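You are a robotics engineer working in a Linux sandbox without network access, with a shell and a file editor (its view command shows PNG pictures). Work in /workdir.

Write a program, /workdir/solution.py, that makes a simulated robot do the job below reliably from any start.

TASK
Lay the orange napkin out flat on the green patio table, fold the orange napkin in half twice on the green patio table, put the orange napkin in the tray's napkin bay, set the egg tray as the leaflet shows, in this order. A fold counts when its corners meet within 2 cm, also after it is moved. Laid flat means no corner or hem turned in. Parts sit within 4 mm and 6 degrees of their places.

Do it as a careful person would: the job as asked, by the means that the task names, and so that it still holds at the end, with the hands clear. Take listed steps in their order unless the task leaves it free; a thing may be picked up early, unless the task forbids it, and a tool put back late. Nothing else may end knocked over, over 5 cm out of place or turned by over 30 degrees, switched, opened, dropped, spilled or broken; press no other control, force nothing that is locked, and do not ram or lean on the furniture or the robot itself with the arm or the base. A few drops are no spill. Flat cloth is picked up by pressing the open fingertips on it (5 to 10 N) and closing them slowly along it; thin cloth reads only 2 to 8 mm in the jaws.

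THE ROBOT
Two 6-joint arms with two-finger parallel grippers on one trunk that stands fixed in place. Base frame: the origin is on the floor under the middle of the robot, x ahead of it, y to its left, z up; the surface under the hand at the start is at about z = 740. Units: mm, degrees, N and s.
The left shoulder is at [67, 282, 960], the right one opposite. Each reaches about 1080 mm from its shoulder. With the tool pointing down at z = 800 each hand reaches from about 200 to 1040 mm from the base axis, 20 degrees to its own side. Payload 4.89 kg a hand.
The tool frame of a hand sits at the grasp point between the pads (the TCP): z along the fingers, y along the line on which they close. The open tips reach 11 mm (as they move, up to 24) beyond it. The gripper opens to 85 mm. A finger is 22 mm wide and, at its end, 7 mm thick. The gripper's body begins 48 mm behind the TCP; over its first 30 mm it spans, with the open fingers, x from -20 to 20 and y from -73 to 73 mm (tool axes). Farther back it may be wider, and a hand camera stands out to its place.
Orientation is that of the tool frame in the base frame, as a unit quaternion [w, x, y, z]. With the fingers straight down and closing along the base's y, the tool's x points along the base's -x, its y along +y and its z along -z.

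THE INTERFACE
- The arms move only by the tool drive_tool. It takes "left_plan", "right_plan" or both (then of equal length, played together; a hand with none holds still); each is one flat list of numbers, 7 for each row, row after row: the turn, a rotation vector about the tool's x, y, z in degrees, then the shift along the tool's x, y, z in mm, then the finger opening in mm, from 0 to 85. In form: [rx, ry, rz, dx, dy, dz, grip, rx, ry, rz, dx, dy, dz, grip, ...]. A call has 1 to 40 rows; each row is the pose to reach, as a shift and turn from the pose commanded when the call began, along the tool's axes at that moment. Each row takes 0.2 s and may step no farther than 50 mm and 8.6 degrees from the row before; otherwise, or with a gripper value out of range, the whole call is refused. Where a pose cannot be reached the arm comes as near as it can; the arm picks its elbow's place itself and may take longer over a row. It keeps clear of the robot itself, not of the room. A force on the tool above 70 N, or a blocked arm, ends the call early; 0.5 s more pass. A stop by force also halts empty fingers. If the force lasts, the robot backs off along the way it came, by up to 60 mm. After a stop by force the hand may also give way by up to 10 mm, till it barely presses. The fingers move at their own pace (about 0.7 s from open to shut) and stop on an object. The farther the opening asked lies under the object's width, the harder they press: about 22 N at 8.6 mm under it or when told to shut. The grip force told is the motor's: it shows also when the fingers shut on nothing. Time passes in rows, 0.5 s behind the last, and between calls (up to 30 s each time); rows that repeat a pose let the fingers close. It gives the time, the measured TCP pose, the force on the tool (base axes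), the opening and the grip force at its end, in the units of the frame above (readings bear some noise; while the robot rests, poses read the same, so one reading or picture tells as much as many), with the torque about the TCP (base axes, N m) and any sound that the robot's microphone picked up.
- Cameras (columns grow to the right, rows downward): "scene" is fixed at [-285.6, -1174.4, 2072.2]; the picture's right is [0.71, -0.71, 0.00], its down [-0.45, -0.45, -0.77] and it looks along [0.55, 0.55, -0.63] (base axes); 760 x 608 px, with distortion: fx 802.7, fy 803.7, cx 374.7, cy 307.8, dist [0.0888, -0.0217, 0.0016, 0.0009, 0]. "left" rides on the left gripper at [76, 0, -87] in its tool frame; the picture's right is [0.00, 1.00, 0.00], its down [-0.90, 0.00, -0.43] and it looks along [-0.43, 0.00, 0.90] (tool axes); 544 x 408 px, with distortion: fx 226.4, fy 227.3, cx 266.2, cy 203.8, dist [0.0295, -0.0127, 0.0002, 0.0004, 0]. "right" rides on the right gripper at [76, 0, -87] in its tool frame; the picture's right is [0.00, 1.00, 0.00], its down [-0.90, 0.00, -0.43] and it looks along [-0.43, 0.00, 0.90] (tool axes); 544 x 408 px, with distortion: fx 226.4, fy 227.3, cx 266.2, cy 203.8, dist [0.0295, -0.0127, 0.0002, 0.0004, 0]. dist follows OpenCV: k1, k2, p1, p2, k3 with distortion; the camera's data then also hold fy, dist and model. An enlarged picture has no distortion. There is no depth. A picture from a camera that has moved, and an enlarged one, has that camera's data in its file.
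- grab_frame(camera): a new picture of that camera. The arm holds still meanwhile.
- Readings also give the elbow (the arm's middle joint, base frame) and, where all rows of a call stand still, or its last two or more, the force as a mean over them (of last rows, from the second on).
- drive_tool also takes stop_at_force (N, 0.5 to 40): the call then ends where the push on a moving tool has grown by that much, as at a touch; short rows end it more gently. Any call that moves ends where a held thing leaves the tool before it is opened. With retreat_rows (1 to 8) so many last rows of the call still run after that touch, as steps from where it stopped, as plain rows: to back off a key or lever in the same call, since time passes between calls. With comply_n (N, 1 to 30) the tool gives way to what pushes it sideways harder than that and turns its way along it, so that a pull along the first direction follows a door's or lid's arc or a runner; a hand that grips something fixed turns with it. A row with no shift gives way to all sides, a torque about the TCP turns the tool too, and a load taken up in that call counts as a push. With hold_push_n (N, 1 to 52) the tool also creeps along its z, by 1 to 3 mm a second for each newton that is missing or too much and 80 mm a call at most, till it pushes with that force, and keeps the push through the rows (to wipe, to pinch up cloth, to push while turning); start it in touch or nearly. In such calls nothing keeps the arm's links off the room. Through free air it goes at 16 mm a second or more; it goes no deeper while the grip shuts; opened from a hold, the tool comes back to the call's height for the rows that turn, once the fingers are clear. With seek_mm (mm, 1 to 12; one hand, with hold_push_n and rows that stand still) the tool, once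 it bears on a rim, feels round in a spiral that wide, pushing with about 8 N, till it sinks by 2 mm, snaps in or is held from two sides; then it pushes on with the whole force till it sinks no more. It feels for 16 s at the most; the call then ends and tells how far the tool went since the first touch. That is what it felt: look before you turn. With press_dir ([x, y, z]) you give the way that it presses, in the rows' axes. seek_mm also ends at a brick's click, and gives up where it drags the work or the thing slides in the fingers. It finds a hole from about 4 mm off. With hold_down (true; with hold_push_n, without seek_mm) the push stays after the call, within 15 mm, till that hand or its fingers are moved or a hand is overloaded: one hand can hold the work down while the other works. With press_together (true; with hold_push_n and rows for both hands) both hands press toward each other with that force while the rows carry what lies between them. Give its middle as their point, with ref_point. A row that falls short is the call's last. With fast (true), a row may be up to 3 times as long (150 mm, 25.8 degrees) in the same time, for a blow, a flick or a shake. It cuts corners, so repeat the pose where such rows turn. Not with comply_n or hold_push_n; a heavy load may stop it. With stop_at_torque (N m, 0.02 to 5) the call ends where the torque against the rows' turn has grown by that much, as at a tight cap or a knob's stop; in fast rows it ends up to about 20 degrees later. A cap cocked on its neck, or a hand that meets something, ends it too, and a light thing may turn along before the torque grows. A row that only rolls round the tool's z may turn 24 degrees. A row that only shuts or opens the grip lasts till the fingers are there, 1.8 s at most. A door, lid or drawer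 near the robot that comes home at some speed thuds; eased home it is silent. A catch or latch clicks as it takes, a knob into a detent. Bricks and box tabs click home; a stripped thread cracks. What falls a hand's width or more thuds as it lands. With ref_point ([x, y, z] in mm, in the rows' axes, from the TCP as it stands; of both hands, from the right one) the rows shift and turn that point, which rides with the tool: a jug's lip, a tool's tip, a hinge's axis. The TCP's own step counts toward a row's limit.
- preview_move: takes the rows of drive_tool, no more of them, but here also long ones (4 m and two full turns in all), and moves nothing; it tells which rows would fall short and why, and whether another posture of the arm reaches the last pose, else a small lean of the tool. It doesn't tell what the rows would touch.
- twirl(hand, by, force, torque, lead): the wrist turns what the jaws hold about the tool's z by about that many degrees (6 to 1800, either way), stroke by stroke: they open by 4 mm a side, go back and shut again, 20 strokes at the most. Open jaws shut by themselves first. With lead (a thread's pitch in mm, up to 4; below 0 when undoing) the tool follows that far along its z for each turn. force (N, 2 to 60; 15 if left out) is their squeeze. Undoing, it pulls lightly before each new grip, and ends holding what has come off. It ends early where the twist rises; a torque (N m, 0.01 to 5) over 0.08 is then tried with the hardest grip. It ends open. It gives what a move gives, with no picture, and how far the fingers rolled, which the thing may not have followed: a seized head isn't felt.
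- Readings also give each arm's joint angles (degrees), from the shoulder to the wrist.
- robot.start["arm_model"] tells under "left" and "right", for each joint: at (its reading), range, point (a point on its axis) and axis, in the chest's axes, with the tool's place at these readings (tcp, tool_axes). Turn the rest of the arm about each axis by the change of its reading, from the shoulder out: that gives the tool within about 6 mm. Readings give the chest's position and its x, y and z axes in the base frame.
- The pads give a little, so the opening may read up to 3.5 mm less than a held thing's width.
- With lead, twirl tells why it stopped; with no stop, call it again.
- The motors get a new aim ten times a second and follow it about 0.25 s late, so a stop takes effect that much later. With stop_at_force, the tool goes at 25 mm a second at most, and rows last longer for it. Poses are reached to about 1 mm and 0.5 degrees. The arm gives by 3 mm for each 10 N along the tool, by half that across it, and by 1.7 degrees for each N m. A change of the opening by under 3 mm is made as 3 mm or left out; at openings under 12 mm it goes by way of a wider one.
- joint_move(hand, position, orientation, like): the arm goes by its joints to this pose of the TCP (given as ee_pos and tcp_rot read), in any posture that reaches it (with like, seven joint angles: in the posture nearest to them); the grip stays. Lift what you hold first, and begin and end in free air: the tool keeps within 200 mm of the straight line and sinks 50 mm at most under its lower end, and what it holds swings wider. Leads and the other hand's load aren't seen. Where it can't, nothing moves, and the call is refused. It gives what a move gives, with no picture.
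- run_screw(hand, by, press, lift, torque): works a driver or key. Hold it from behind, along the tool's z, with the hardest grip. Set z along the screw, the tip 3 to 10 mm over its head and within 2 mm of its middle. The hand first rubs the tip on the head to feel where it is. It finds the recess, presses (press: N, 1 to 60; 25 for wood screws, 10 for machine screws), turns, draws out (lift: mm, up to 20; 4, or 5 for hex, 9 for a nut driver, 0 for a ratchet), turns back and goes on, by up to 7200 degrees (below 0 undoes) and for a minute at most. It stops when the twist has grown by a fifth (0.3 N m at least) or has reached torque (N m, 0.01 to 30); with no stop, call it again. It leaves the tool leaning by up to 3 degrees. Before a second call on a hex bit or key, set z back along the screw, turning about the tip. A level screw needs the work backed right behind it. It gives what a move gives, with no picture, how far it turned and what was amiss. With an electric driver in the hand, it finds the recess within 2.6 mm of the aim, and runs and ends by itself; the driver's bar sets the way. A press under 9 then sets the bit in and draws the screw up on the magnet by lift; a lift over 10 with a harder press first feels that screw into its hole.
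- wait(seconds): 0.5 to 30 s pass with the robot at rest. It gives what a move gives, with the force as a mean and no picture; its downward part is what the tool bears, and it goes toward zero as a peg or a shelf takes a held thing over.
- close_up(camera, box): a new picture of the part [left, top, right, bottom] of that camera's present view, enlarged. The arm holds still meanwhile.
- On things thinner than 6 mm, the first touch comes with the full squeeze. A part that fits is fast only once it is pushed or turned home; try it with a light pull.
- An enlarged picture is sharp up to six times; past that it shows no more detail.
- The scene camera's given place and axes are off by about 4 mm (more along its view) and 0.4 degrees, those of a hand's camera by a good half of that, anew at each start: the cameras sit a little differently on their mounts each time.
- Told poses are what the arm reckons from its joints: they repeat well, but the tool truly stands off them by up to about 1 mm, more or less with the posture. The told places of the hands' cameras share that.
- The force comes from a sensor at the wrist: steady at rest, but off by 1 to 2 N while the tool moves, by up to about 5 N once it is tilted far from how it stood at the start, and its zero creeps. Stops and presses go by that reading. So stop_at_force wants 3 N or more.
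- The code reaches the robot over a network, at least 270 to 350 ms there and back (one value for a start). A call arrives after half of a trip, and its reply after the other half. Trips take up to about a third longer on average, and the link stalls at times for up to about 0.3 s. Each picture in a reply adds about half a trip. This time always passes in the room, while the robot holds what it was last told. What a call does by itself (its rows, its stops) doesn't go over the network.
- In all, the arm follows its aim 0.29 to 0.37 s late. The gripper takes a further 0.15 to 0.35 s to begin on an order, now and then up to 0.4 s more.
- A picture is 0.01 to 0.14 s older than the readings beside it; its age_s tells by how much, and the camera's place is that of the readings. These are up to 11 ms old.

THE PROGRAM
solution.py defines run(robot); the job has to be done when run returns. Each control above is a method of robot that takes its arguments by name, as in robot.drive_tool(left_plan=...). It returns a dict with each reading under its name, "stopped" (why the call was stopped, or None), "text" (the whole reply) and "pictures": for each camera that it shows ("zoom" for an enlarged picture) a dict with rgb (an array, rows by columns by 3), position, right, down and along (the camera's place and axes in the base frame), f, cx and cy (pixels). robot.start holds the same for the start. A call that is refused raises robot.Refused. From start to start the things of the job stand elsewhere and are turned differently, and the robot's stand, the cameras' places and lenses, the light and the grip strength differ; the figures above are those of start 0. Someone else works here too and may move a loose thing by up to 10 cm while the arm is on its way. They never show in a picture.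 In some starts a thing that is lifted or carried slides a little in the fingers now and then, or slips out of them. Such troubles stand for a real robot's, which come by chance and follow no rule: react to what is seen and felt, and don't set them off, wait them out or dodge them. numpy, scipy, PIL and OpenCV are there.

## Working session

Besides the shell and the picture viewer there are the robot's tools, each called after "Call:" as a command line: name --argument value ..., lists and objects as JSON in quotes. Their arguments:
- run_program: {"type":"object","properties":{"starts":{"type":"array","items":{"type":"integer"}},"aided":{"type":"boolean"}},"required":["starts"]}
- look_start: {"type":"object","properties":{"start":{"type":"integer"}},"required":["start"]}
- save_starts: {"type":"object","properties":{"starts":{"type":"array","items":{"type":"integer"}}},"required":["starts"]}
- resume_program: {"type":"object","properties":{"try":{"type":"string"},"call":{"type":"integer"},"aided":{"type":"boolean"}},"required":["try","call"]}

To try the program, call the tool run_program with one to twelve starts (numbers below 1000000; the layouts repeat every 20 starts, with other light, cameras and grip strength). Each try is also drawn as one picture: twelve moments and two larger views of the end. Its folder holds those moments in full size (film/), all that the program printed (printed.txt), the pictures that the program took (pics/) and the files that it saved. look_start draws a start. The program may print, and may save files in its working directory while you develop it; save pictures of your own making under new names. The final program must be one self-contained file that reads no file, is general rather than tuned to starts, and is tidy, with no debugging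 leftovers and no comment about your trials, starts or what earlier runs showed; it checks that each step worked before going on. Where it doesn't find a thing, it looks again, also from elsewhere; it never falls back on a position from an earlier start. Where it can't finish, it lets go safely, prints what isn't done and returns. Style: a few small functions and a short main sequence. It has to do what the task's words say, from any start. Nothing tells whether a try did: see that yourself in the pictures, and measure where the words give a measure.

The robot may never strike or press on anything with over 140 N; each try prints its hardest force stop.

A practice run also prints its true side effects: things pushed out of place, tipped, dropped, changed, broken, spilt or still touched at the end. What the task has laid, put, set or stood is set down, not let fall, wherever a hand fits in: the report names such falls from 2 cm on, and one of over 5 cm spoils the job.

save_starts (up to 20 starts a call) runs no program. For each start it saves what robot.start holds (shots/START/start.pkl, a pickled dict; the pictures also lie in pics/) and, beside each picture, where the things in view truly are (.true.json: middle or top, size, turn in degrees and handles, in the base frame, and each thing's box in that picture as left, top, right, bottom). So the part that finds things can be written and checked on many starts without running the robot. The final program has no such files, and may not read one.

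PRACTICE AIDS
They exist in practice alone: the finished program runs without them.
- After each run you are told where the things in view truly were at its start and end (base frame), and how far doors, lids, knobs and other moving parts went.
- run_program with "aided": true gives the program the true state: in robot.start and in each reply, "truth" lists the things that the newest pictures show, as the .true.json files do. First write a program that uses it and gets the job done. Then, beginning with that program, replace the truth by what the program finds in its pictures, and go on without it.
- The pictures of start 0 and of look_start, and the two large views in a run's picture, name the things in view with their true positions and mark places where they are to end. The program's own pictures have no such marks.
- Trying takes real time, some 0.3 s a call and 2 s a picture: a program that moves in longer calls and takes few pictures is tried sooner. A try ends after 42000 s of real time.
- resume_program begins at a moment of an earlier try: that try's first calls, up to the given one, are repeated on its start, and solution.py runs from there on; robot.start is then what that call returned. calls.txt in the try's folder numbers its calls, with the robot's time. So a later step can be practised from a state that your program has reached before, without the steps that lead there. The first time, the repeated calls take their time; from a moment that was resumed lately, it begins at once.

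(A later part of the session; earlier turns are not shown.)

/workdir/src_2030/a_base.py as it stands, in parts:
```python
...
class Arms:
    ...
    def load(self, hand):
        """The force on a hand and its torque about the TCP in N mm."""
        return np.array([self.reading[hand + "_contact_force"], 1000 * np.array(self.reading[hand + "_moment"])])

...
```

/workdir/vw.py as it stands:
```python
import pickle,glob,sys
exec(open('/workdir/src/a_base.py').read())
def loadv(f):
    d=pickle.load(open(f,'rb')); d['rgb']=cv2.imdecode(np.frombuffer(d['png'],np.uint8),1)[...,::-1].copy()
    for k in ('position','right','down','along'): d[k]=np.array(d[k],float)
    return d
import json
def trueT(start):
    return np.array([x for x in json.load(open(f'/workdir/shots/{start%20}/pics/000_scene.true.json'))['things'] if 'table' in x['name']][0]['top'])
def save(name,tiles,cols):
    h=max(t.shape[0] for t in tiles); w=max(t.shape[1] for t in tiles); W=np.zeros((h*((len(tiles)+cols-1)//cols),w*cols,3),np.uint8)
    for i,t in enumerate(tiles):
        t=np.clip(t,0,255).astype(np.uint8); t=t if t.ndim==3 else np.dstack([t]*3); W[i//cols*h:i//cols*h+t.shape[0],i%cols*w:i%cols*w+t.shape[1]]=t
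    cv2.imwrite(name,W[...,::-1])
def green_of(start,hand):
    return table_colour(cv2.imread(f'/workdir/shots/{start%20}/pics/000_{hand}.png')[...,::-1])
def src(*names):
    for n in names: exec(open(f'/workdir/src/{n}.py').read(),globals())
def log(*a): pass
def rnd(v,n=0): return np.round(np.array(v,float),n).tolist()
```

```bash
cd /workdir; wc -l src/*.py
```

```text
  336 src/a_base.py
  153 src/b_site.py
  373 src/c_cloth.py
  187 src/d_fold.py
   46 src/dev.py
  398 src/e_parts.py
   28 src/f_main.py
 1521 total
```

```bash
cd /workdir && cat pm.py; ls runs/053_start146; ls runs/053_start146/pics | tail -12; ls runs/053_start146/pics | wc -l
```

```text
#!/usr/bin/env python
"""pm.py OUT cols width RUNDIR:from:to[:step] ...: montage of a run's own pictures (by picture number)"""
import sys,glob,cv2,numpy as np,os
out,cols,w=sys.argv[1],int(sys.argv[2]),int(sys.argv[3]); T=[]
for a in sys.argv[4:]:
    p=a.split(':'); fs=sorted(glob.glob(f'/workdir/runs/{p[0]}/pics/*.png'),key=lambda f:int(os.path.basename(f).split('_')[0]))
    lo=int(p[1]); hi=int(p[2]) if len(p)>2 else lo
    fs=(fs[lo:hi or None] if len(p)>2 else [fs[lo]]) if lo<0 else [f for f in fs if lo<=int(os.path.basename(f).split('_')[0])<=hi]
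    for f in fs:
        im=cv2.imread(f); s=min(w/im.shape[1],0.8*w/im.shape[0]); im=cv2.resize(im,None,fx=s,fy=s,interpolation=cv2.INTER_AREA)
        t=np.zeros((int(0.8*w)+1,w+1,3),np.uint8); t[:im.shape[0],:im.shape[1]]=im
        cv2.putText(t,p[0].split('start')[1]+':'+os.path.basename(f).split('_')[0],(2,14),0,0.5,(255,255,255),1); T.append(t)
T+= [T[0]*0]*(-len(T)%cols)
if os.path.exists(out): os.remove(out)
cv2.imwrite(out,np.vstack([np.hstack(T[i:i+cols]) for i in range(0,len(T),cols)]))
calls.txt
film
film.png
pics
printed.txt
solution.py
388_zoom.json
388_zoom.png
398_zoom.json
398_zoom.png
400_zoom.json
400_zoom.png
410_zoom.json
410_zoom.png
412_zoom.json
412_zoom.png
422_zoom.json
422_zoom.png
132
```

```bash
cd /workdir && ./pm.py v/a.png 6 260 053_start146:-12:0 053_start149:-12:0 && ls runs/053_start146/film
```

```text
00_0s.png
01_39s.png
02_75s.png
03_98s.png
04_152s.png
05_218s.png
06_311s.png
07_441s.png
08_608s.png
09_716s.png
10_840s.png
11_978s.png
```

View /workdir/v/a.png

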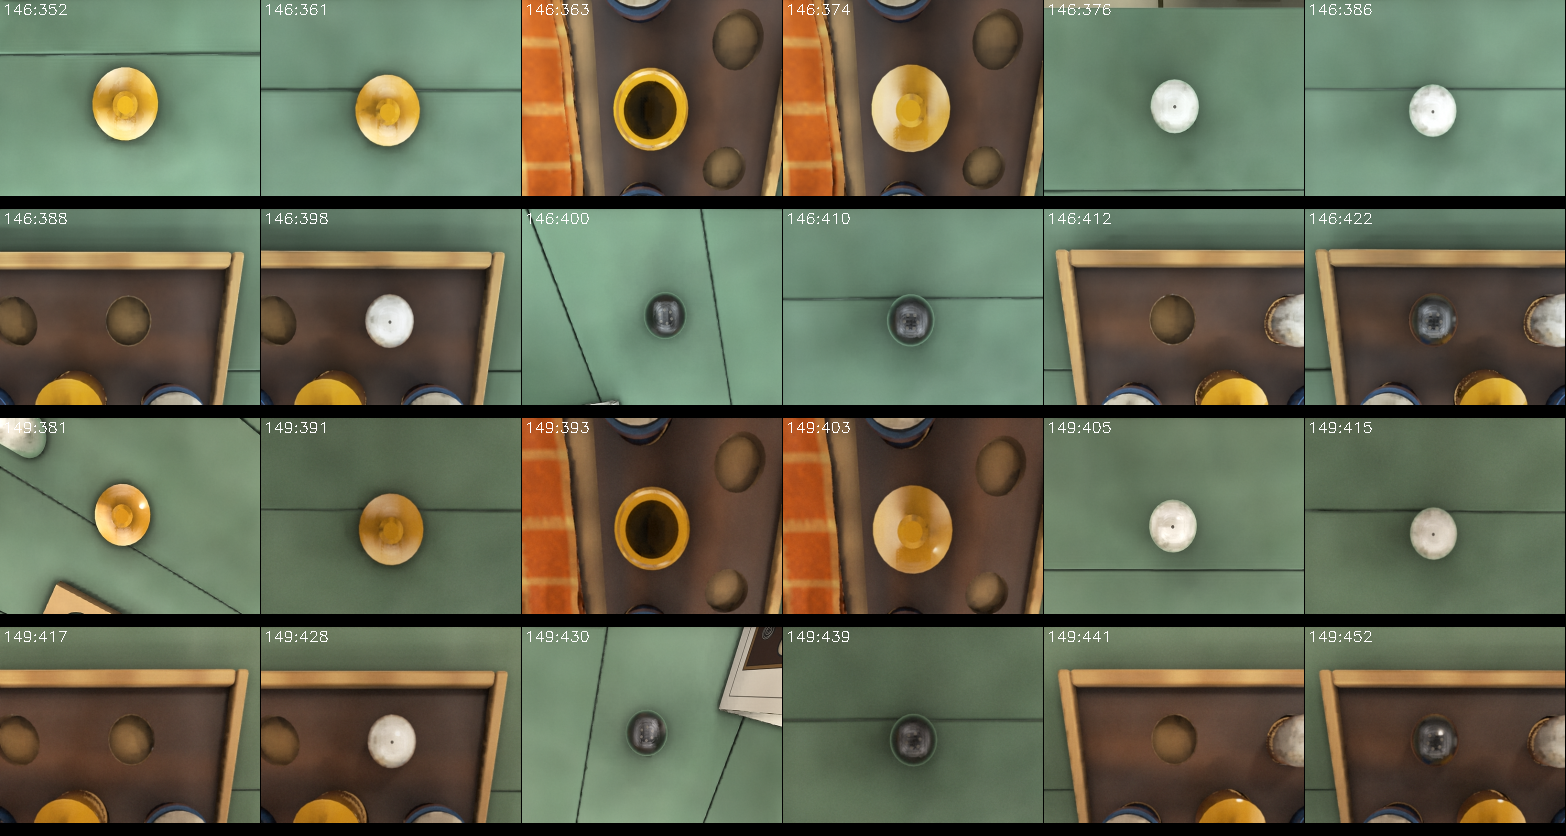

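```bash
cd /workdir && ./pm.py v/b.png 7 220 053_start146:-27:-13 053_start149:-27:-13
```

```text
(no output)
```

View /workdir/v/b.png

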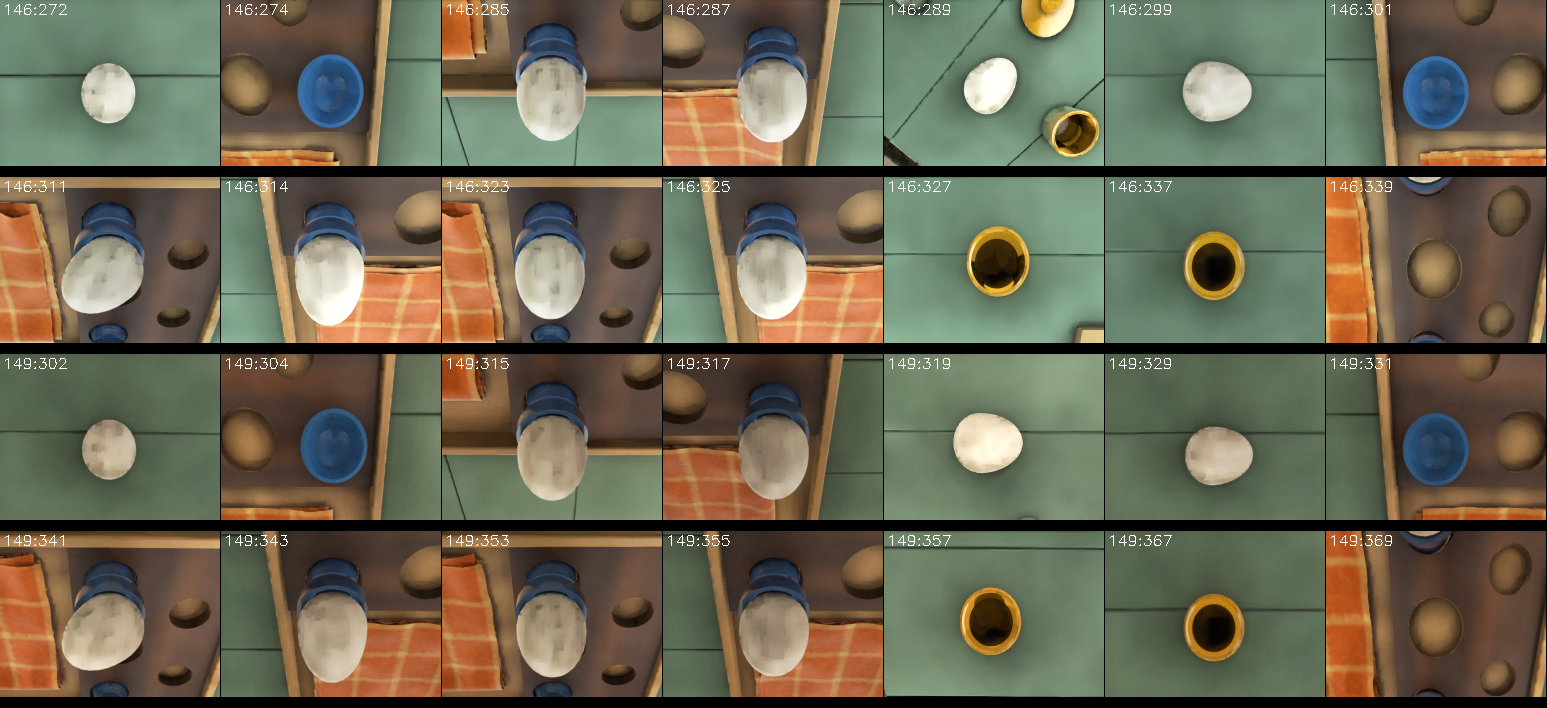

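```bash
cd /workdir && cat solution.py | sed -n 1,480p
```

```text
"""Lay the napkin flat, fold it twice, put it in the tray's bay and set the egg tray."""
import itertools
import math

import cv2
import numpy as np
from scipy.ndimage import maximum_filter1d
from scipy.optimize import least_squares
from scipy.spatial.transform import Rotation

LEFT, RIGHT = "left", "right"
HANDS = (LEFT, RIGHT)
SIDE = {LEFT: 1, RIGHT: -1}
OTHER = {LEFT: RIGHT, RIGHT: LEFT}
TABLE_Z = 740.0
OPEN = 85.0
CRAMPED = 640.0  # with more reach than this to spare, an arm is folded up as far as it goes
UP = np.array([0.0, 0.0, 1.0])
EDGE_SAMPLES = 90


class Unfinished(Exception):
    """A step of the job could not be done."""


# ---------------------------------------------------------------- geometry

def unit(v):
    return np.asarray(v, float) / max(np.linalg.norm(v), 1e-9)


def heading(v):
    return math.degrees(math.atan2(v[1], v[0]))


def direction(degrees):
    return np.array([math.cos(math.radians(degrees)), math.sin(math.radians(degrees))])


def across(v):
    return np.array([-v[1], v[0]])


def at(xy, z):
    return np.insert(np.asarray(xy, float)[..., :2], 2, z, axis=-1)


def dist(a, b):
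    return float(np.linalg.norm(np.asarray(a, float)[:2] - np.asarray(b, float)[:2]))


def tool(yaw=0.0, lean=0.0, toward=0.0):
    """Fingers down, then leaning their tips toward a heading. At yaw 0 they close along y, with the camera behind."""
    tilt = Rotation.from_rotvec(at(lean * direction(toward - 90), 0), degrees=True)
    return tilt * Rotation.from_euler("z", yaw, degrees=True) * Rotation.from_quat([0, 1, 0, 0])


def leaning(yaw, lean):
    """The same, with the lean as a level vector in degrees."""
    return tool(yaw, float(np.linalg.norm(lean)), heading(lean))


def wrapped(degrees):
    return (degrees + 180) % 360 - 180


def closing_yaw(line, near):
    """The yaw nearest to `near` at which the fingers close along `line`."""
    return (heading(line) - near) % 180 - 90 + near


def tip_length(opening):
    """How far the fingertips stand beyond the TCP."""
    return math.sqrt(57.15 ** 2 - (opening / 2 - 5.5) ** 2) - 32.5


def by_tip(tip, rotation, grip=None, opening=0.0):
    """The pose that brings the fingertips to a point."""
    return tip - tip_length(opening) * rotation.apply(UP), rotation, grip


def arm_base(hand):
    return np.array([60.0, 420.0 * SIDE[hand], 960.0])


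def spare_reach(hand, position, rotation=None):
    """By how many mm the arm could stretch beyond this pose."""
    fingers = -UP if rotation is None else rotation.apply(UP)
    wrist = np.asarray(position, float) - 242 * fingers - arm_base(hand)
    radius = max(np.linalg.norm(wrist[:2]), 140.0)
    out = at(direction(heading(wrist) + SIDE[hand] * math.degrees(math.asin(130 / radius))), 0)
    forward = unit(np.cross(np.cross(out, UP), fingers))
    return 812 - math.hypot((wrist - 100 * forward) @ out, (wrist - 100 * forward)[2])


# ---------------------------------------------------------------- motion

class Arms:
    """Moves the hands through poses in the base frame and keeps the newest readings."""

    def __init__(self, robot):
        self.robot = robot
        self.reading = robot.start
        self.grip = {h: 0.0 if self.reading[h + "_grasp_force"] > 3 else min(OPEN, self.width(h)) for h in HANDS}
        self.mount = {h: mount_of(robot.start, h) for h in HANDS}
        self.mount_error = {h: np.zeros(3) for h in HANDS}
        self.green = {h: table_colour(robot.start["pictures"][h]["rgb"]) for h in HANDS}

    def position(self, hand):
        return np.array(self.reading[hand + "_ee_pos"], float)

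    def rotation(self, hand):
        return Rotation.from_quat(np.roll(self.reading[hand + "_tcp_rot"], -1))

    def width(self, hand):
        return self.reading[hand + "_width"]

    def holds(self, hand):
        return self.grip[hand] < self.width(hand) - 1.0 and self.reading[hand + "_grasp_force"] > 1.0

    def move(self, *stops, step=45.0, rest=0, **options):
        """Go through stops {hand: (position, rotation, grip)}, None keeping a value. Tells why it stopped early."""
        hands = [h for h in HANDS if any(h in stop for stop in stops)]
        now = {h: (self.position(h), self.rotation(h), self.grip[h]) for h in hands}
        rows = {h: [] for h in hands}
        for stop in stops:
            aim = {h: [old if new is None else new for new, old in zip(stop.get(h, now[h]), now[h])] for h in hands}
            turn = {h: self.blend(now[h][1], aim[h][1]) for h in hands}
            count = math.ceil(max(max(np.linalg.norm(aim[h][0] - now[h][0]) / step, turn[h][1] / 7.5, 1) for h in hands))
            for h, k in itertools.product(hands, range(1, count + 1)):
                a = k / count
                rows[h].append((now[h][0] + a * (aim[h][0] - now[h][0]), turn[h][0](a), now[h][2] + a * (aim[h][2] - now[h][2])))
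            now = aim
        return self.play({h: r + r[-1:] * rest for h, r in rows.items()}, **options)

    @staticmethod
    def blend(start, end):
        """A blend of two orientations whose yaw never passes the wrist's end stop, and its length in degrees."""
        def split(rotation):
            lean = Rotation.align_vectors([rotation.apply(UP)], [-UP])[0]
            return np.array([*lean.as_rotvec(degrees=True)[:2], heading(-(lean.inv() * rotation).apply([1, 0, 0]))])
        a, b = split(start), split(end)

        def blend(t):
            x, y, yaw = a + t * (b - a)
            return Rotation.from_rotvec([x, y, 0], degrees=True) * tool(yaw)
        steps = [(blend(t / 8).inv() * blend((t + 1) / 8)).magnitude() for t in range(8)]
        return blend, math.degrees(8 * max(steps))

    def play(self, rows, **options):
        """Drive the rows {hand: [(position, rotation, grip), ...]} as they are."""
        for first in range(0, len(next(iter(rows.values()))), 40):
            plans = {}
            for hand, poses in rows.items():
                origin, back = self.position(hand), self.rotation(hand).inv()
                if first and np.linalg.norm(poses[first - 1][0] - origin) > 4:
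                    return "fell short"
                plans[hand + "_plan"] = [float(v) for p, r, g in poses[first:first + 40]
                                         for v in (*(back * r).as_rotvec(degrees=True), *back.apply(p - origin), np.clip(g, 0, OPEN))]
            self.reading = self.robot.drive_tool(**plans, **options)
            for hand in rows:
                self.grip[hand] = plans[hand + "_plan"][-1]
            if self.reading["stopped"]:
                return self.reading["stopped"]
        return None

    def go(self, hand, position=None, rotation=None, grip=None, **options):
        return self.move({hand: (position, rotation, grip)}, **options)

    def bring(self, hand, pose):
        """Move one hand to a pose while the other makes way."""
        return self.move({hand: pose, OTHER[hand]: park_pose(OTHER[hand])})

    def picture(self, hand, points=None):
        """A picture from a hand's camera, enlarged round the points if any are given."""
        rotation = self.rotation(hand)
        if points is None:
            view = self.robot.grab_frame(camera=hand)["pictures"][hand]
        else:
            size = np.array(self.mount[hand]["rgb"].shape[1::-1])
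            pixels = project(self.mount[hand], rotation.inv().apply(points - self.position(hand)))
            low, high = np.clip(pixels.min(0), 0, size - 20), np.clip(pixels.max(0), 20, size)
            view = self.robot.close_up(camera=hand, box=[int(v) for v in (*low, *np.maximum(high, low + 20))])["pictures"]["zoom"]
        return {**view, "position": view["position"] - rotation.apply(self.mount_error[hand]), "green": self.green[hand]}


# ---------------------------------------------------------------- pictures

def mount_of(reading, hand):
    """A hand camera's data in the frame of its tool."""
    view = reading["pictures"][hand]
    back = Rotation.from_quat(np.roll(reading[hand + "_tcp_rot"], -1)).inv()
    axes = {key: back.apply(np.array(view[key])) for key in ("right", "down", "along")}
    return {**view, **axes, "position": back.apply(view["position"] - np.array(reading[hand + "_ee_pos"]))}


def project(view, points):
    """The pixels at which points of the base frame show."""
    offset = np.asarray(points, float) - view["position"]
    depth = np.maximum(offset @ view["along"], 1.0)
    x, y = np.clip(offset @ view["right"] / depth, -1.7, 1.7), np.clip(offset @ view["down"] / depth, -1.7, 1.7)
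    if view.get("dist") is not None:
        k1, k2, p1, p2, k3 = view["dist"]
        r = x * x + y * y
        gain = 1 + r * (k1 + r * (k2 + r * k3))
        x, y = x * gain + 2 * p1 * x * y + p2 * (r + 2 * x * x), y * gain + p1 * (r + 2 * y * y) + 2 * p2 * x * y
    return np.stack([view["f"] * x + view["cx"], view.get("fy", view["f"]) * y + view["cy"]], -1)


def onto(view, points, z):
    """Where the lines of sight to points cross a level plane."""
    rays = points - view["position"]
    return view["position"][:2] + rays[..., :2] * (z - view["position"][2]) / rays[..., 2:]


def shades(rgb):
    """Red over green, blue over green and green itself, as logarithms."""
    red, green, blue = np.moveaxis(np.log(cv2.GaussianBlur(rgb.astype(np.float32), (0, 0), 0.7) + 4), -1, 0)
    return np.dstack([red - green, blue - green, green])


def table_colour(rgb):
    """The shades of the green table in a picture, which take in the camera's colour cast."""
    pixels = shades(rgb).reshape(-1, 3)
    return np.median(pixels[(pixels[:, 0] < -0.07) & (pixels[:, 1] < 0.05) & (pixels[:, 2] > 3.8)], axis=0)


class Map:
    """A picture laid onto a level plane, rows along x and columns along y, its shades measured from the table's."""

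    def __init__(self, view, low, high, z=TABLE_Z, cell=1.0):
        self.low, self.cell = np.array(low[:2], float), cell
        self.xy = np.stack(np.meshgrid(*(np.arange(low[i], high[i], cell) for i in (0, 1)), indexing="ij"), -1)
        pixels = project(view, np.dstack([self.xy, np.full(self.xy.shape[:2], z)])).astype(np.float32)
        self.seen = ((pixels > 1) & (pixels < np.array(view["rgb"].shape[1::-1]) - 2)).all(-1)
        self.red, self.blue, self.light = np.moveaxis(cv2.remap(shades(view["rgb"]), pixels, None, cv2.INTER_LINEAR) - view["green"], -1, 0)
        self.table = self.seen & (np.hypot(self.red, self.blue) < 0.12)
        if self.table.mean() > 0.1:
            self.light -= np.median(self.light[self.table])

    def outline(self, mask):
        contours = cv2.findContours(mask.astype(np.uint8), cv2.RETR_EXTERNAL, cv2.CHAIN_APPROX_NONE)[0]
        return self.low + self.cell * max(contours, key=cv2.contourArea)[:, 0, ::-1]

    def filled(self, outline):
        cells = np.round(16 * (outline - self.low)[:, ::-1] / self.cell).astype(np.int32)
        return cv2.fillPoly(np.zeros(self.seen.shape, np.uint8), [cells], 1, shift=4) > 0

    def blobs(self, mask, least):
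        """The outlines of the mask's pieces that cover at least so many square millimetres."""
        contours = cv2.findContours((mask & self.seen).astype(np.uint8), cv2.RETR_EXTERNAL, cv2.CHAIN_APPROX_NONE)[0]
        return [self.low + self.cell * c[::-1, 0, ::-1] for c in contours if cv2.contourArea(c) * self.cell ** 2 > least]

    def pieces(self, mask, neck):
        """The outlines of the mask's pieces. What is too long for one thing is cut apart at ever wider necks."""
        size = int(neck / self.cell) | 1
        for outline in self.blobs(mask, 170):
            cores = self.blobs(morph(self.filled(outline), cv2.MORPH_ERODE, size), 4) if box_of(outline)[2] > 70 and neck < 36 else []
            parts = [morph(self.filled(core), cv2.MORPH_DILATE, size) for core in cores]
            yield from [piece for part in parts for piece in self.pieces(part, neck + 8)] or [outline]


def area(outline):
    return cv2.contourArea(outline.astype(np.float32))


def box_of(outline):
    """The middle of the smallest rectangle round an outline, its short and long side, and the long side's heading."""
    middle, (first, second), turn = cv2.minAreaRect(outline.astype(np.float32))
    return np.array(middle), min(first, second), max(first, second), turn + (90 if second > first else 0)


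def morph(mask, operation, size):
    disc = cv2.getStructuringElement(cv2.MORPH_ELLIPSE, (size, size))
    return cv2.morphologyEx(mask.astype(np.uint8), operation, disc) > 0


def look_pose(arms, hand, target, height, yaw=0.0):
    """A pose in reach from which the camera has the target in the part of its view that the fingers leave free."""
    mount = arms.mount[hand]
    free = unit(mount["along"] - 0.3 * mount["down"])
    upright = tool(yaw, math.degrees(math.atan2(free[0], free[2])), yaw)
    for pull in range(0, 400, 20):
        eye = at(target[:2] + pull * unit(arm_base(hand)[:2] - target[:2]), target[2] + height)
        rotation = Rotation.align_vectors([unit(target - eye)], [upright.apply(free)])[0] * upright
        position = eye - rotation.apply(mount["position"])
        if spare_reach(hand, position, rotation) > 20:
            break
    return position, rotation, OPEN


def park_pose(hand):
    return np.array([430.0, 480.0 * SIDE[hand], 1060.0]), tool(), OPEN


def box_points(low, high, z=TABLE_Z):
    return np.array([[x, y, z] for x in (low[0], high[0]) for y in (low[1], high[1])])


def hull_of(view, points):
    """The corners of a convex body's outline in a picture, with the outward normals and lengths of its sides."""
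    pixels = project(view, points)
    corners = pixels[cv2.convexHull(pixels.astype(np.float32), returnPoints=False)[:, 0]]
    sides = np.roll(corners, -1, 0) - corners
    lengths = np.linalg.norm(sides, axis=1)
    return corners, sides[:, ::-1] * [1, -1] / np.maximum(lengths, 1e-9)[:, None], lengths


def edges_near(view, image, points, span):
    """The sharpest changes of colour within a span of pixels of a convex body's outline, all round it."""
    corners, normals, lengths = hull_of(view, points)
    run = np.r_[0, lengths.cumsum()]
    places = np.linspace(0, run[-1], EDGE_SAMPLES, endpoint=False)
    spots = np.stack([np.interp(places, run, np.r_[c, c[0]]) for c in corners.T], -1)
    offsets = np.arange(-span - 1, span + 1.01, 0.25)[:, None]
    lines = spots[:, None] + offsets * normals[np.searchsorted(run, places, "right") - 1, None]
    colours = cv2.remap(image, lines.astype(np.float32), None, cv2.INTER_CUBIC, borderMode=cv2.BORDER_REPLICATE)
    steps = np.linalg.norm(colours[:, 8:] - colours[:, :-8], axis=2)
    best = (steps * np.linspace(1, 2, steps.shape[1])).argmax(1)
    return lines[np.arange(len(lines)), best + 4][(steps.max(1) > 5) & (best > 0) & (best < steps.shape[1] - 1)]


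def fit(view, body, start, spans):
    """The values for which body(values) has its outline on the picture's edges, and the share of the outline that has."""
    image = cv2.GaussianBlur(view["rgb"].astype(np.float32), (0, 0), 1.2)
    values = start = np.array(start, float)
    scale = view["f"] / np.linalg.norm(body(values).mean(0) - view["position"])
    for span in spans:
        edges = edges_near(view, image, body(values), span * scale)

        def misses(trial):
            corners, normals, _ = hull_of(view, body(trial))
            return np.r_[((edges[:, None] - corners) * normals).sum(-1).max(1) / scale, 0.05 * (trial - start)]
        result = least_squares(misses, values, bounds=(start - 28, start + 28), loss="cauchy", f_scale=0.2 * span, max_nfev=12)
        values = result.x
    return values, np.sum(np.abs(result.fun[:len(edges)]) < 0.4 * spans[-1]) / EDGE_SAMPLES


# ---------------------------------------------------------------- the table and the tray

TRAY_HALF, BAY_HALF = np.array([173.0, 112.0]), 103.0
TRAY_RIM_Z, INSERT_Z, TRAY_FLOOR_Z = 766.0, 758.0, 746.0
LOOK_Z = 890.0
COLOURS = {  # the height at which a colour mostly shows, the least width of a part of it, and its test
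    "blue": (782, 26, lambda m: m.blue - m.red > 0.25),
    "pale": (776, 24, lambda m: (m.red > 0.08) & (m.red < 0.33) & (m.blue > 0.0) & (m.light > -0.03)),
    "dark": (786, 14, lambda m: (m.red > 0.09) & (m.red < 0.3) & (m.blue > 0.06) & (m.light < -0.08)),
    "ochre": (768, 26, lambda m: (m.red - m.blue > 0.4) & (m.red < 0.6) & (m.blue < -0.12)
              | (m.red > 0.12) & (m.red < 0.4) & (m.blue < -0.02) & (m.light > 0.12) | (m.red > 0.3) & (m.light < -0.9)),
}


class Tray:
    """The tray's middle and axes: the first points from the holes to the bay, the second to the left."""

    def __init__(self, point, turn, offset):
        self.axes = np.array([direction(turn), direction(turn + 90)])
        self.middle = point - np.asarray(offset) @ self.axes
        self.bay = self.spot((61, 0))

    def spot(self, offset):
        return self.middle + np.asarray(offset) @ self.axes

    def covers(self, xy, margin=0):
        return (np.abs((xy - self.middle) @ self.axes.T) < TRAY_HALF + margin).all(-1)


class Thing:
    """Something small that stands about, as far as an overview tells."""

    def __init__(self, colour, xy):
        self.colour, self.xy, self.floor, self.top = colour, xy, TABLE_Z, TABLE_Z + 57
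        self.name, self.kind, self.placed, self.likeness = None, None, False, {}


class Site:
    """What is known of the table: its front edge, the tray, the lane and the spot for the napkin, and the things beside it."""

    def __init__(self, arms):
        self.things = []
        self.tray, self.front = find_tray(arms)
        self.lane = self.tray.middle[1] - 328
        self.spread = np.array([0.88 * self.front + 246, self.lane])

    def survey(self, arms, hand, shift=(0, 0)):
        """Look over one hand's part of the table and note anew what stands there."""
        low, high = np.array([[-20, -640], [520, 230]] if hand == RIGHT else [[-20, -330], [520, 600]]) + [self.front, self.lane]
        target = np.array([self.front + 225, self.lane + (-260 if hand == RIGHT else 160)]) + shift
        arms.bring(hand, look_pose(arms, hand, at(target, TABLE_Z), 560))
        self.note(arms.picture(hand, box_points((low[0], target[1] - 340), (high[0], target[1] + 340))), low, high)

    def note(self, view, low, high):
        self.things = [thing for thing in self.things if thing.placed]
        self.ground = Map(view, low, high, cell=2.0)
        free = morph(self.ground.table, cv2.MORPH_CLOSE, 5)
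        for thing, outline in things_in(view, low, high, self.tray):
            if all(dist(thing.xy, other.xy) > 30 for other in self.things if other.placed):
                self.things.append(thing)
                free |= morph(self.ground.filled(outline), cv2.MORPH_DILATE, 13) & ~self.tray.covers(self.ground.xy)
        self.distance = 2 * cv2.distanceTransform(np.pad(morph(free, cv2.MORPH_CLOSE, 5), 1).astype(np.uint8), cv2.DIST_L2, 5)[1:-1, 1:-1]

    def room(self, xy, but=None):
        """How far a point of the table is from whatever else is there."""
        row, column = np.clip((xy - self.ground.low) / 2, 0, np.array(self.distance.shape) - 1).astype(int)
        return min([self.distance[row, column]] + [dist(xy, thing.xy) - 24 for thing in self.things if thing is not but])

    def highest(self, xy, but):
        """The top of the highest thing near a point."""
        return max([TRAY_RIM_Z] + [thing.top for thing in self.things if thing is not but and dist(xy, thing.xy) < 95])

    def free_spot(self, thing, near, room, allowed):
        """The allowed spot with so much room that lies nearest to a point; failing that, a tighter one."""
        spots = [xy for xy in self.ground.xy[::7, ::7].reshape(-1, 2) if allowed(xy)]
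        if not spots:
            raise Unfinished("there is no room on the table")
        return min(spots, key=lambda xy: dist(xy, near) + 25 * max(0, room - self.room(xy, thing)))


def things_in(view, low, high, tray):
    """The small coloured things that a view shows on the table or in the tray, each with its outline on the table."""
    for colour, (z, least, test) in COLOURS.items():
        plan = Map(view, low, high, z, 1.5)
        over_table, bare = onto(view, at(plan.xy, z), TABLE_Z)[..., 0] > low[0] + 26, plan.table | (plan.red - plan.blue > 0.85) & (colour != "ochre")
        for outline in plan.pieces(morph(test(plan), cv2.MORPH_OPEN, 5), least):
            middle, short, long, _ = box_of(outline)
            if long > 85 or short < least or not low[0] + 32 < middle[0] < high[0] - 42:
                continue
            inside = plan.filled(outline)
            ring = morph(inside, cv2.MORPH_DILATE, 15) & ~morph(inside, cv2.MORPH_DILATE, 7) & over_table
            if bare[ring].sum() > max(0.45 * ring.sum(), 100) or (tray.covers(middle, -10) and colour != "ochre"):
                thing, hollow = Thing(colour, middle), (plan.light[inside] < -0.7).mean()
                thing.likeness = {"egg": short - 37, "salt": 37 - short, "honey": hollow - 0.05, "lid": 0.05 - hollow}
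                yield thing, onto(view, at(outline, z), TABLE_Z)


def tray_in(view):
    """The tray, found by its dark insert, or None."""
    plan = Map(view, (200, -150), (1100, 750), INSERT_Z, 1.5)
    insert = morph((plan.red > 0.28) & (plan.blue > -0.07) & (plan.light < 0.05), cv2.MORPH_OPEN, 3)
    for outline in plan.blobs(morph(insert, cv2.MORPH_CLOSE, 3), 11000):
        middle, short, long, turn = box_of(outline)
        if abs(short - 122) < 22 and abs(long - 206) < 22:
            return Tray(middle, turn % 180 - 90, (-103, 0))
    return None


def find_tray(arms):
    """The tray, from afar and then from near by, and the x of the table's front edge."""
    for target in ((530, 320), (700, 320), (480, 200), (620, 480)):
        arms.bring(LEFT, look_pose(arms, LEFT, at(target, TABLE_Z), 580))
        tray = tray_in(arms.picture(LEFT))
        if tray:
            arms.go(LEFT, *look_pose(arms, LEFT, at(tray.spot((-130, 0)), TABLE_Z), 360))
            view = arms.picture(LEFT)
            tray = tray_in(view) or tray
            ground = Map(view, tray.middle - [400, 330], tray.middle - [150, 120])
            rows = morph(ground.table, cv2.MORPH_CLOSE, 9).mean(1) > 0.3
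            return tray, ground.xy[np.flatnonzero(~rows).max(initial=0), 0, 0] + 4
    raise Unfinished("the tray is not to be seen")


def feel_front(arms, site):
    """Note where exactly the table's front edge is, by a light touch with the side of the shut fingers."""
    def pose(back, height):
        return {RIGHT: by_tip(np.array([site.front - back, site.lane - 100, TABLE_Z + height]), tool(), 0)}
    arms.move({**pose(26, 160), LEFT: park_pose(LEFT)}, pose(26, -14))
    if arms.move(pose(0, -14), step=2, stop_at_force=3):
        site.front = arms.position(RIGHT)[0] + 11
    arms.move(pose(26, -14), pose(26, 160), {RIGHT: park_pose(RIGHT)})


def look_down(arms, hand, xy, yaw):
    """An enlarged picture from straight above a point, or from as nearly above it as the arm reaches."""
    rotation = tool(yaw)
    position = at(xy - rotation.apply(arms.mount[hand]["position"] - arms.mount_error[hand])[:2], LOOK_Z)
    while spare_reach(hand, position) < 12:
        position -= 10 * at(unit((position - arm_base(hand))[:2]), 0)
    arms.bring(hand, (position, rotation, None if arms.holds(hand) else OPEN))
    return arms.picture(hand, box_points(xy - 55, xy + 55, TABLE_Z + 35))
```

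```bash
cd /workdir && cat un.py; cat cn.py; for s in 6 9; do python - <<E
import json,glob
for f in sorted(glob.glob('shots/$s/pics/*scene*.true.json'))[:1]:
    d=json.load(open(f))
    for t in (d if isinstance(d,list) else d.get('things',d)):
        if 'egg' in str(t)[:60]: print($s,str(t)[:230])
E
done
```

```text
#!/usr/bin/env python
"""un.py [-m] RUNDIRS: napkin stages of a clean run, from its own pictures; -m makes v/a.png of the last flat / half / quarter / bay"""
exec(open('/workdir/vw.py').read()); src('b_site','c_cloth','d_fold')
import os
class S: pass
tiles=[]
for d in [a for a in sys.argv[1:] if a!='-m']:
    st=int(d.split('start')[1]); T=trueT(st); site=S(); site.tray=Tray(T[:2]+np.array([-142,338]),0,(0,0)); site.lane=T[1]+10; site.front=T[0]-360
    g={h:table_colour(cv2.imread(f'{d}/pics/000_{h}.png')[...,::-1]) for h in HANDS}; out=[]; key={}; n_parts=0
    for f in sorted(glob.glob(d+'/pics/*zoom.json'),key=lambda f:int(os.path.basename(f).split('_')[0])):
        v=json.load(open(f)); n=int(os.path.basename(f).split('_')[0])
        for k in ('position','right','down','along'): v[k]=np.array(v[k],float)
        bay=abs(v['position'][2]-1166)<6; left=abs(v['position'][2]-1260)<6 and abs(v['position'][1]-site.lane+20)<45
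        if not (bay or left): n_parts+=v['position'][2]<1050; continue
        v['rgb']=cv2.imread(f[:-4]+'png')[...,::-1].copy(); v['green']=g[LEFT]
        low,high=np.array([site.front-60,site.lane-260]),np.array([site.front+450,site.lane+220])
        sh=napkin_in(Map(v,site.tray.bay-250,site.tray.bay+150,748) if bay else aligned(Map(v,low-[35,70],high+[70,110]),site.front),site)
        if sh is None: out.append('?'); continue
        k=3 if bay else 0 if sh.measures((310,315),28) else 1 if sh.measures((160,320),20) else 2 if sh.measures((160,160),20) else None
        edge=sh.outline[:,0].min()<site.front+5
        if k is None or (edge and k<3): out.append('e' if edge else '.'); continue
        need=next((s for s in range(-6,30) if sh.neat(k,s+2*(k==3))),99)
        out.append(f" {n}:{'FHQB'[k]}{need} ")
        px=project(v,at(sh.middle,745)); r=int(v['f']*(200 if k<2 else 120)/(v['position'][2]-745))
        key[k]=cv2.resize(cv2.getRectSubPix(v['rgb'],(2*r,2*r),tuple(map(float,px))),(250,250),interpolation=cv2.INTER_CUBIC); cv2.putText(key[k],f'{st}:{n}',(2,14),0,0.5,(255,255,255),1)
    print(st,''.join(out).replace('  ',' '),'| close views',n_parts,open(d+'/printed.txt').read().strip())
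    tiles.append([key.get(k,np.zeros((250,250,3),np.uint8)) for k in range(4)])
if '-m' in sys.argv:
    for name,part in (('v/a.png',tiles[:6]),('v/b.png',tiles[6:])):
        if os.path.exists(name): os.remove(name)
        if part: save(name,[t[k] for k in range(4) for t in part],len(part))
#!/usr/bin/env python
"""cn.py RUNDIR pic...: call number of a zoom picture"""
import sys,glob,os
d='/workdir/runs/'+sys.argv[1]; z=sorted(int(os.path.basename(f).split('_')[0]) for f in glob.glob(d+'/pics/*zoom.png')); c=[l.split() for l in open(d+'/calls.txt') if 'close_up' in l]
for p in sys.argv[2:]: print(p,c[z.index(int(p))])
6 {'name': 'egg cup', 'centre': [704.0, -330.0, 762.0], 'size': [46.0, 46.0, 44.0], 'yaw': -99.0, 'tilt': 0, 'foot_top_z': [740.0, 784.0], 'box': [474, 321, 499, 347]}
6 {'name': 'boiled egg', 'centre': [809.0, -227.0, 768.0], 'size': [43.0, 43.0, 56.0], 'yaw': -131.0, 'tilt': 0, 'foot_top_z': [740.0, 796.0], 'box': [410, 282, 432, 305]}
6 {'name': 'egg cup', 'centre': [605.0, -270.0, 762.0], 'size': [46.0, 46.0, 44.0], 'yaw': 107.0, 'tilt': 0, 'foot_top_z': [740.0, 784.0], 'box': [456, 378, 482, 404]}
6 {'name': 'boiled egg', 'centre': [853.0, -513.0, 768.0], 'size': [43.0, 43.0, 56.0], 'yaw': -166.0, 'tilt': 0, 'foot_top_z': [740.0, 796.0], 'box': [546, 233, 569, 256]}
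6 {'name': 'egg tray', 'centre': [738.0, 258.0, 753.0], 'size': [224.0, 346.0, 26.0], 'yaw': -90.0, 'tilt': 0, 'foot_top_z': [740.0, 766.0], 'box': [106, 282, 245, 488]}
9 {'name': 'egg cup', 'centre': [595.0, -169.0, 762.0], 'size': [46.0, 46.0, 44.0], 'yaw': -101.0, 'tilt': 0, 'foot_top_z': [740.0, 784.0], 'box': [315, 397, 336, 424]}
9 {'name': 'boiled egg', 'centre': [743.0, -139.0, 768.0], 'size': [43.0, 43.0, 56.0], 'yaw': 28.0, 'tilt': 0, 'foot_top_z': [740.0, 796.0], 'box': [361, 363, 380, 385]}
9 {'name': 'egg cup', 'centre': [819.0, -340.0, 762.0], 'size': [46.0, 46.0, 44.0], 'yaw': 116.0, 'tilt': 0, 'foot_top_z': [740.0, 784.0], 'box': [444, 396, 465, 424]}
9 {'name': 'boiled egg', 'centre': [562.0, -243.0, 768.0], 'size': [43.0, 43.0, 56.0], 'yaw': 174.0, 'tilt': 0, 'foot_top_z': [740.0, 796.0], 'box': [323, 425, 343, 448]}
9 {'name': 'egg tray', 'centre': [688.0, 408.0, 753.0], 'size': [224.0, 346.0, 26.0], 'yaw': -90.0, 'tilt': 0, 'foot_top_z': [740.0, 766.0], 'box': [152, 235, 273, 301]}
```

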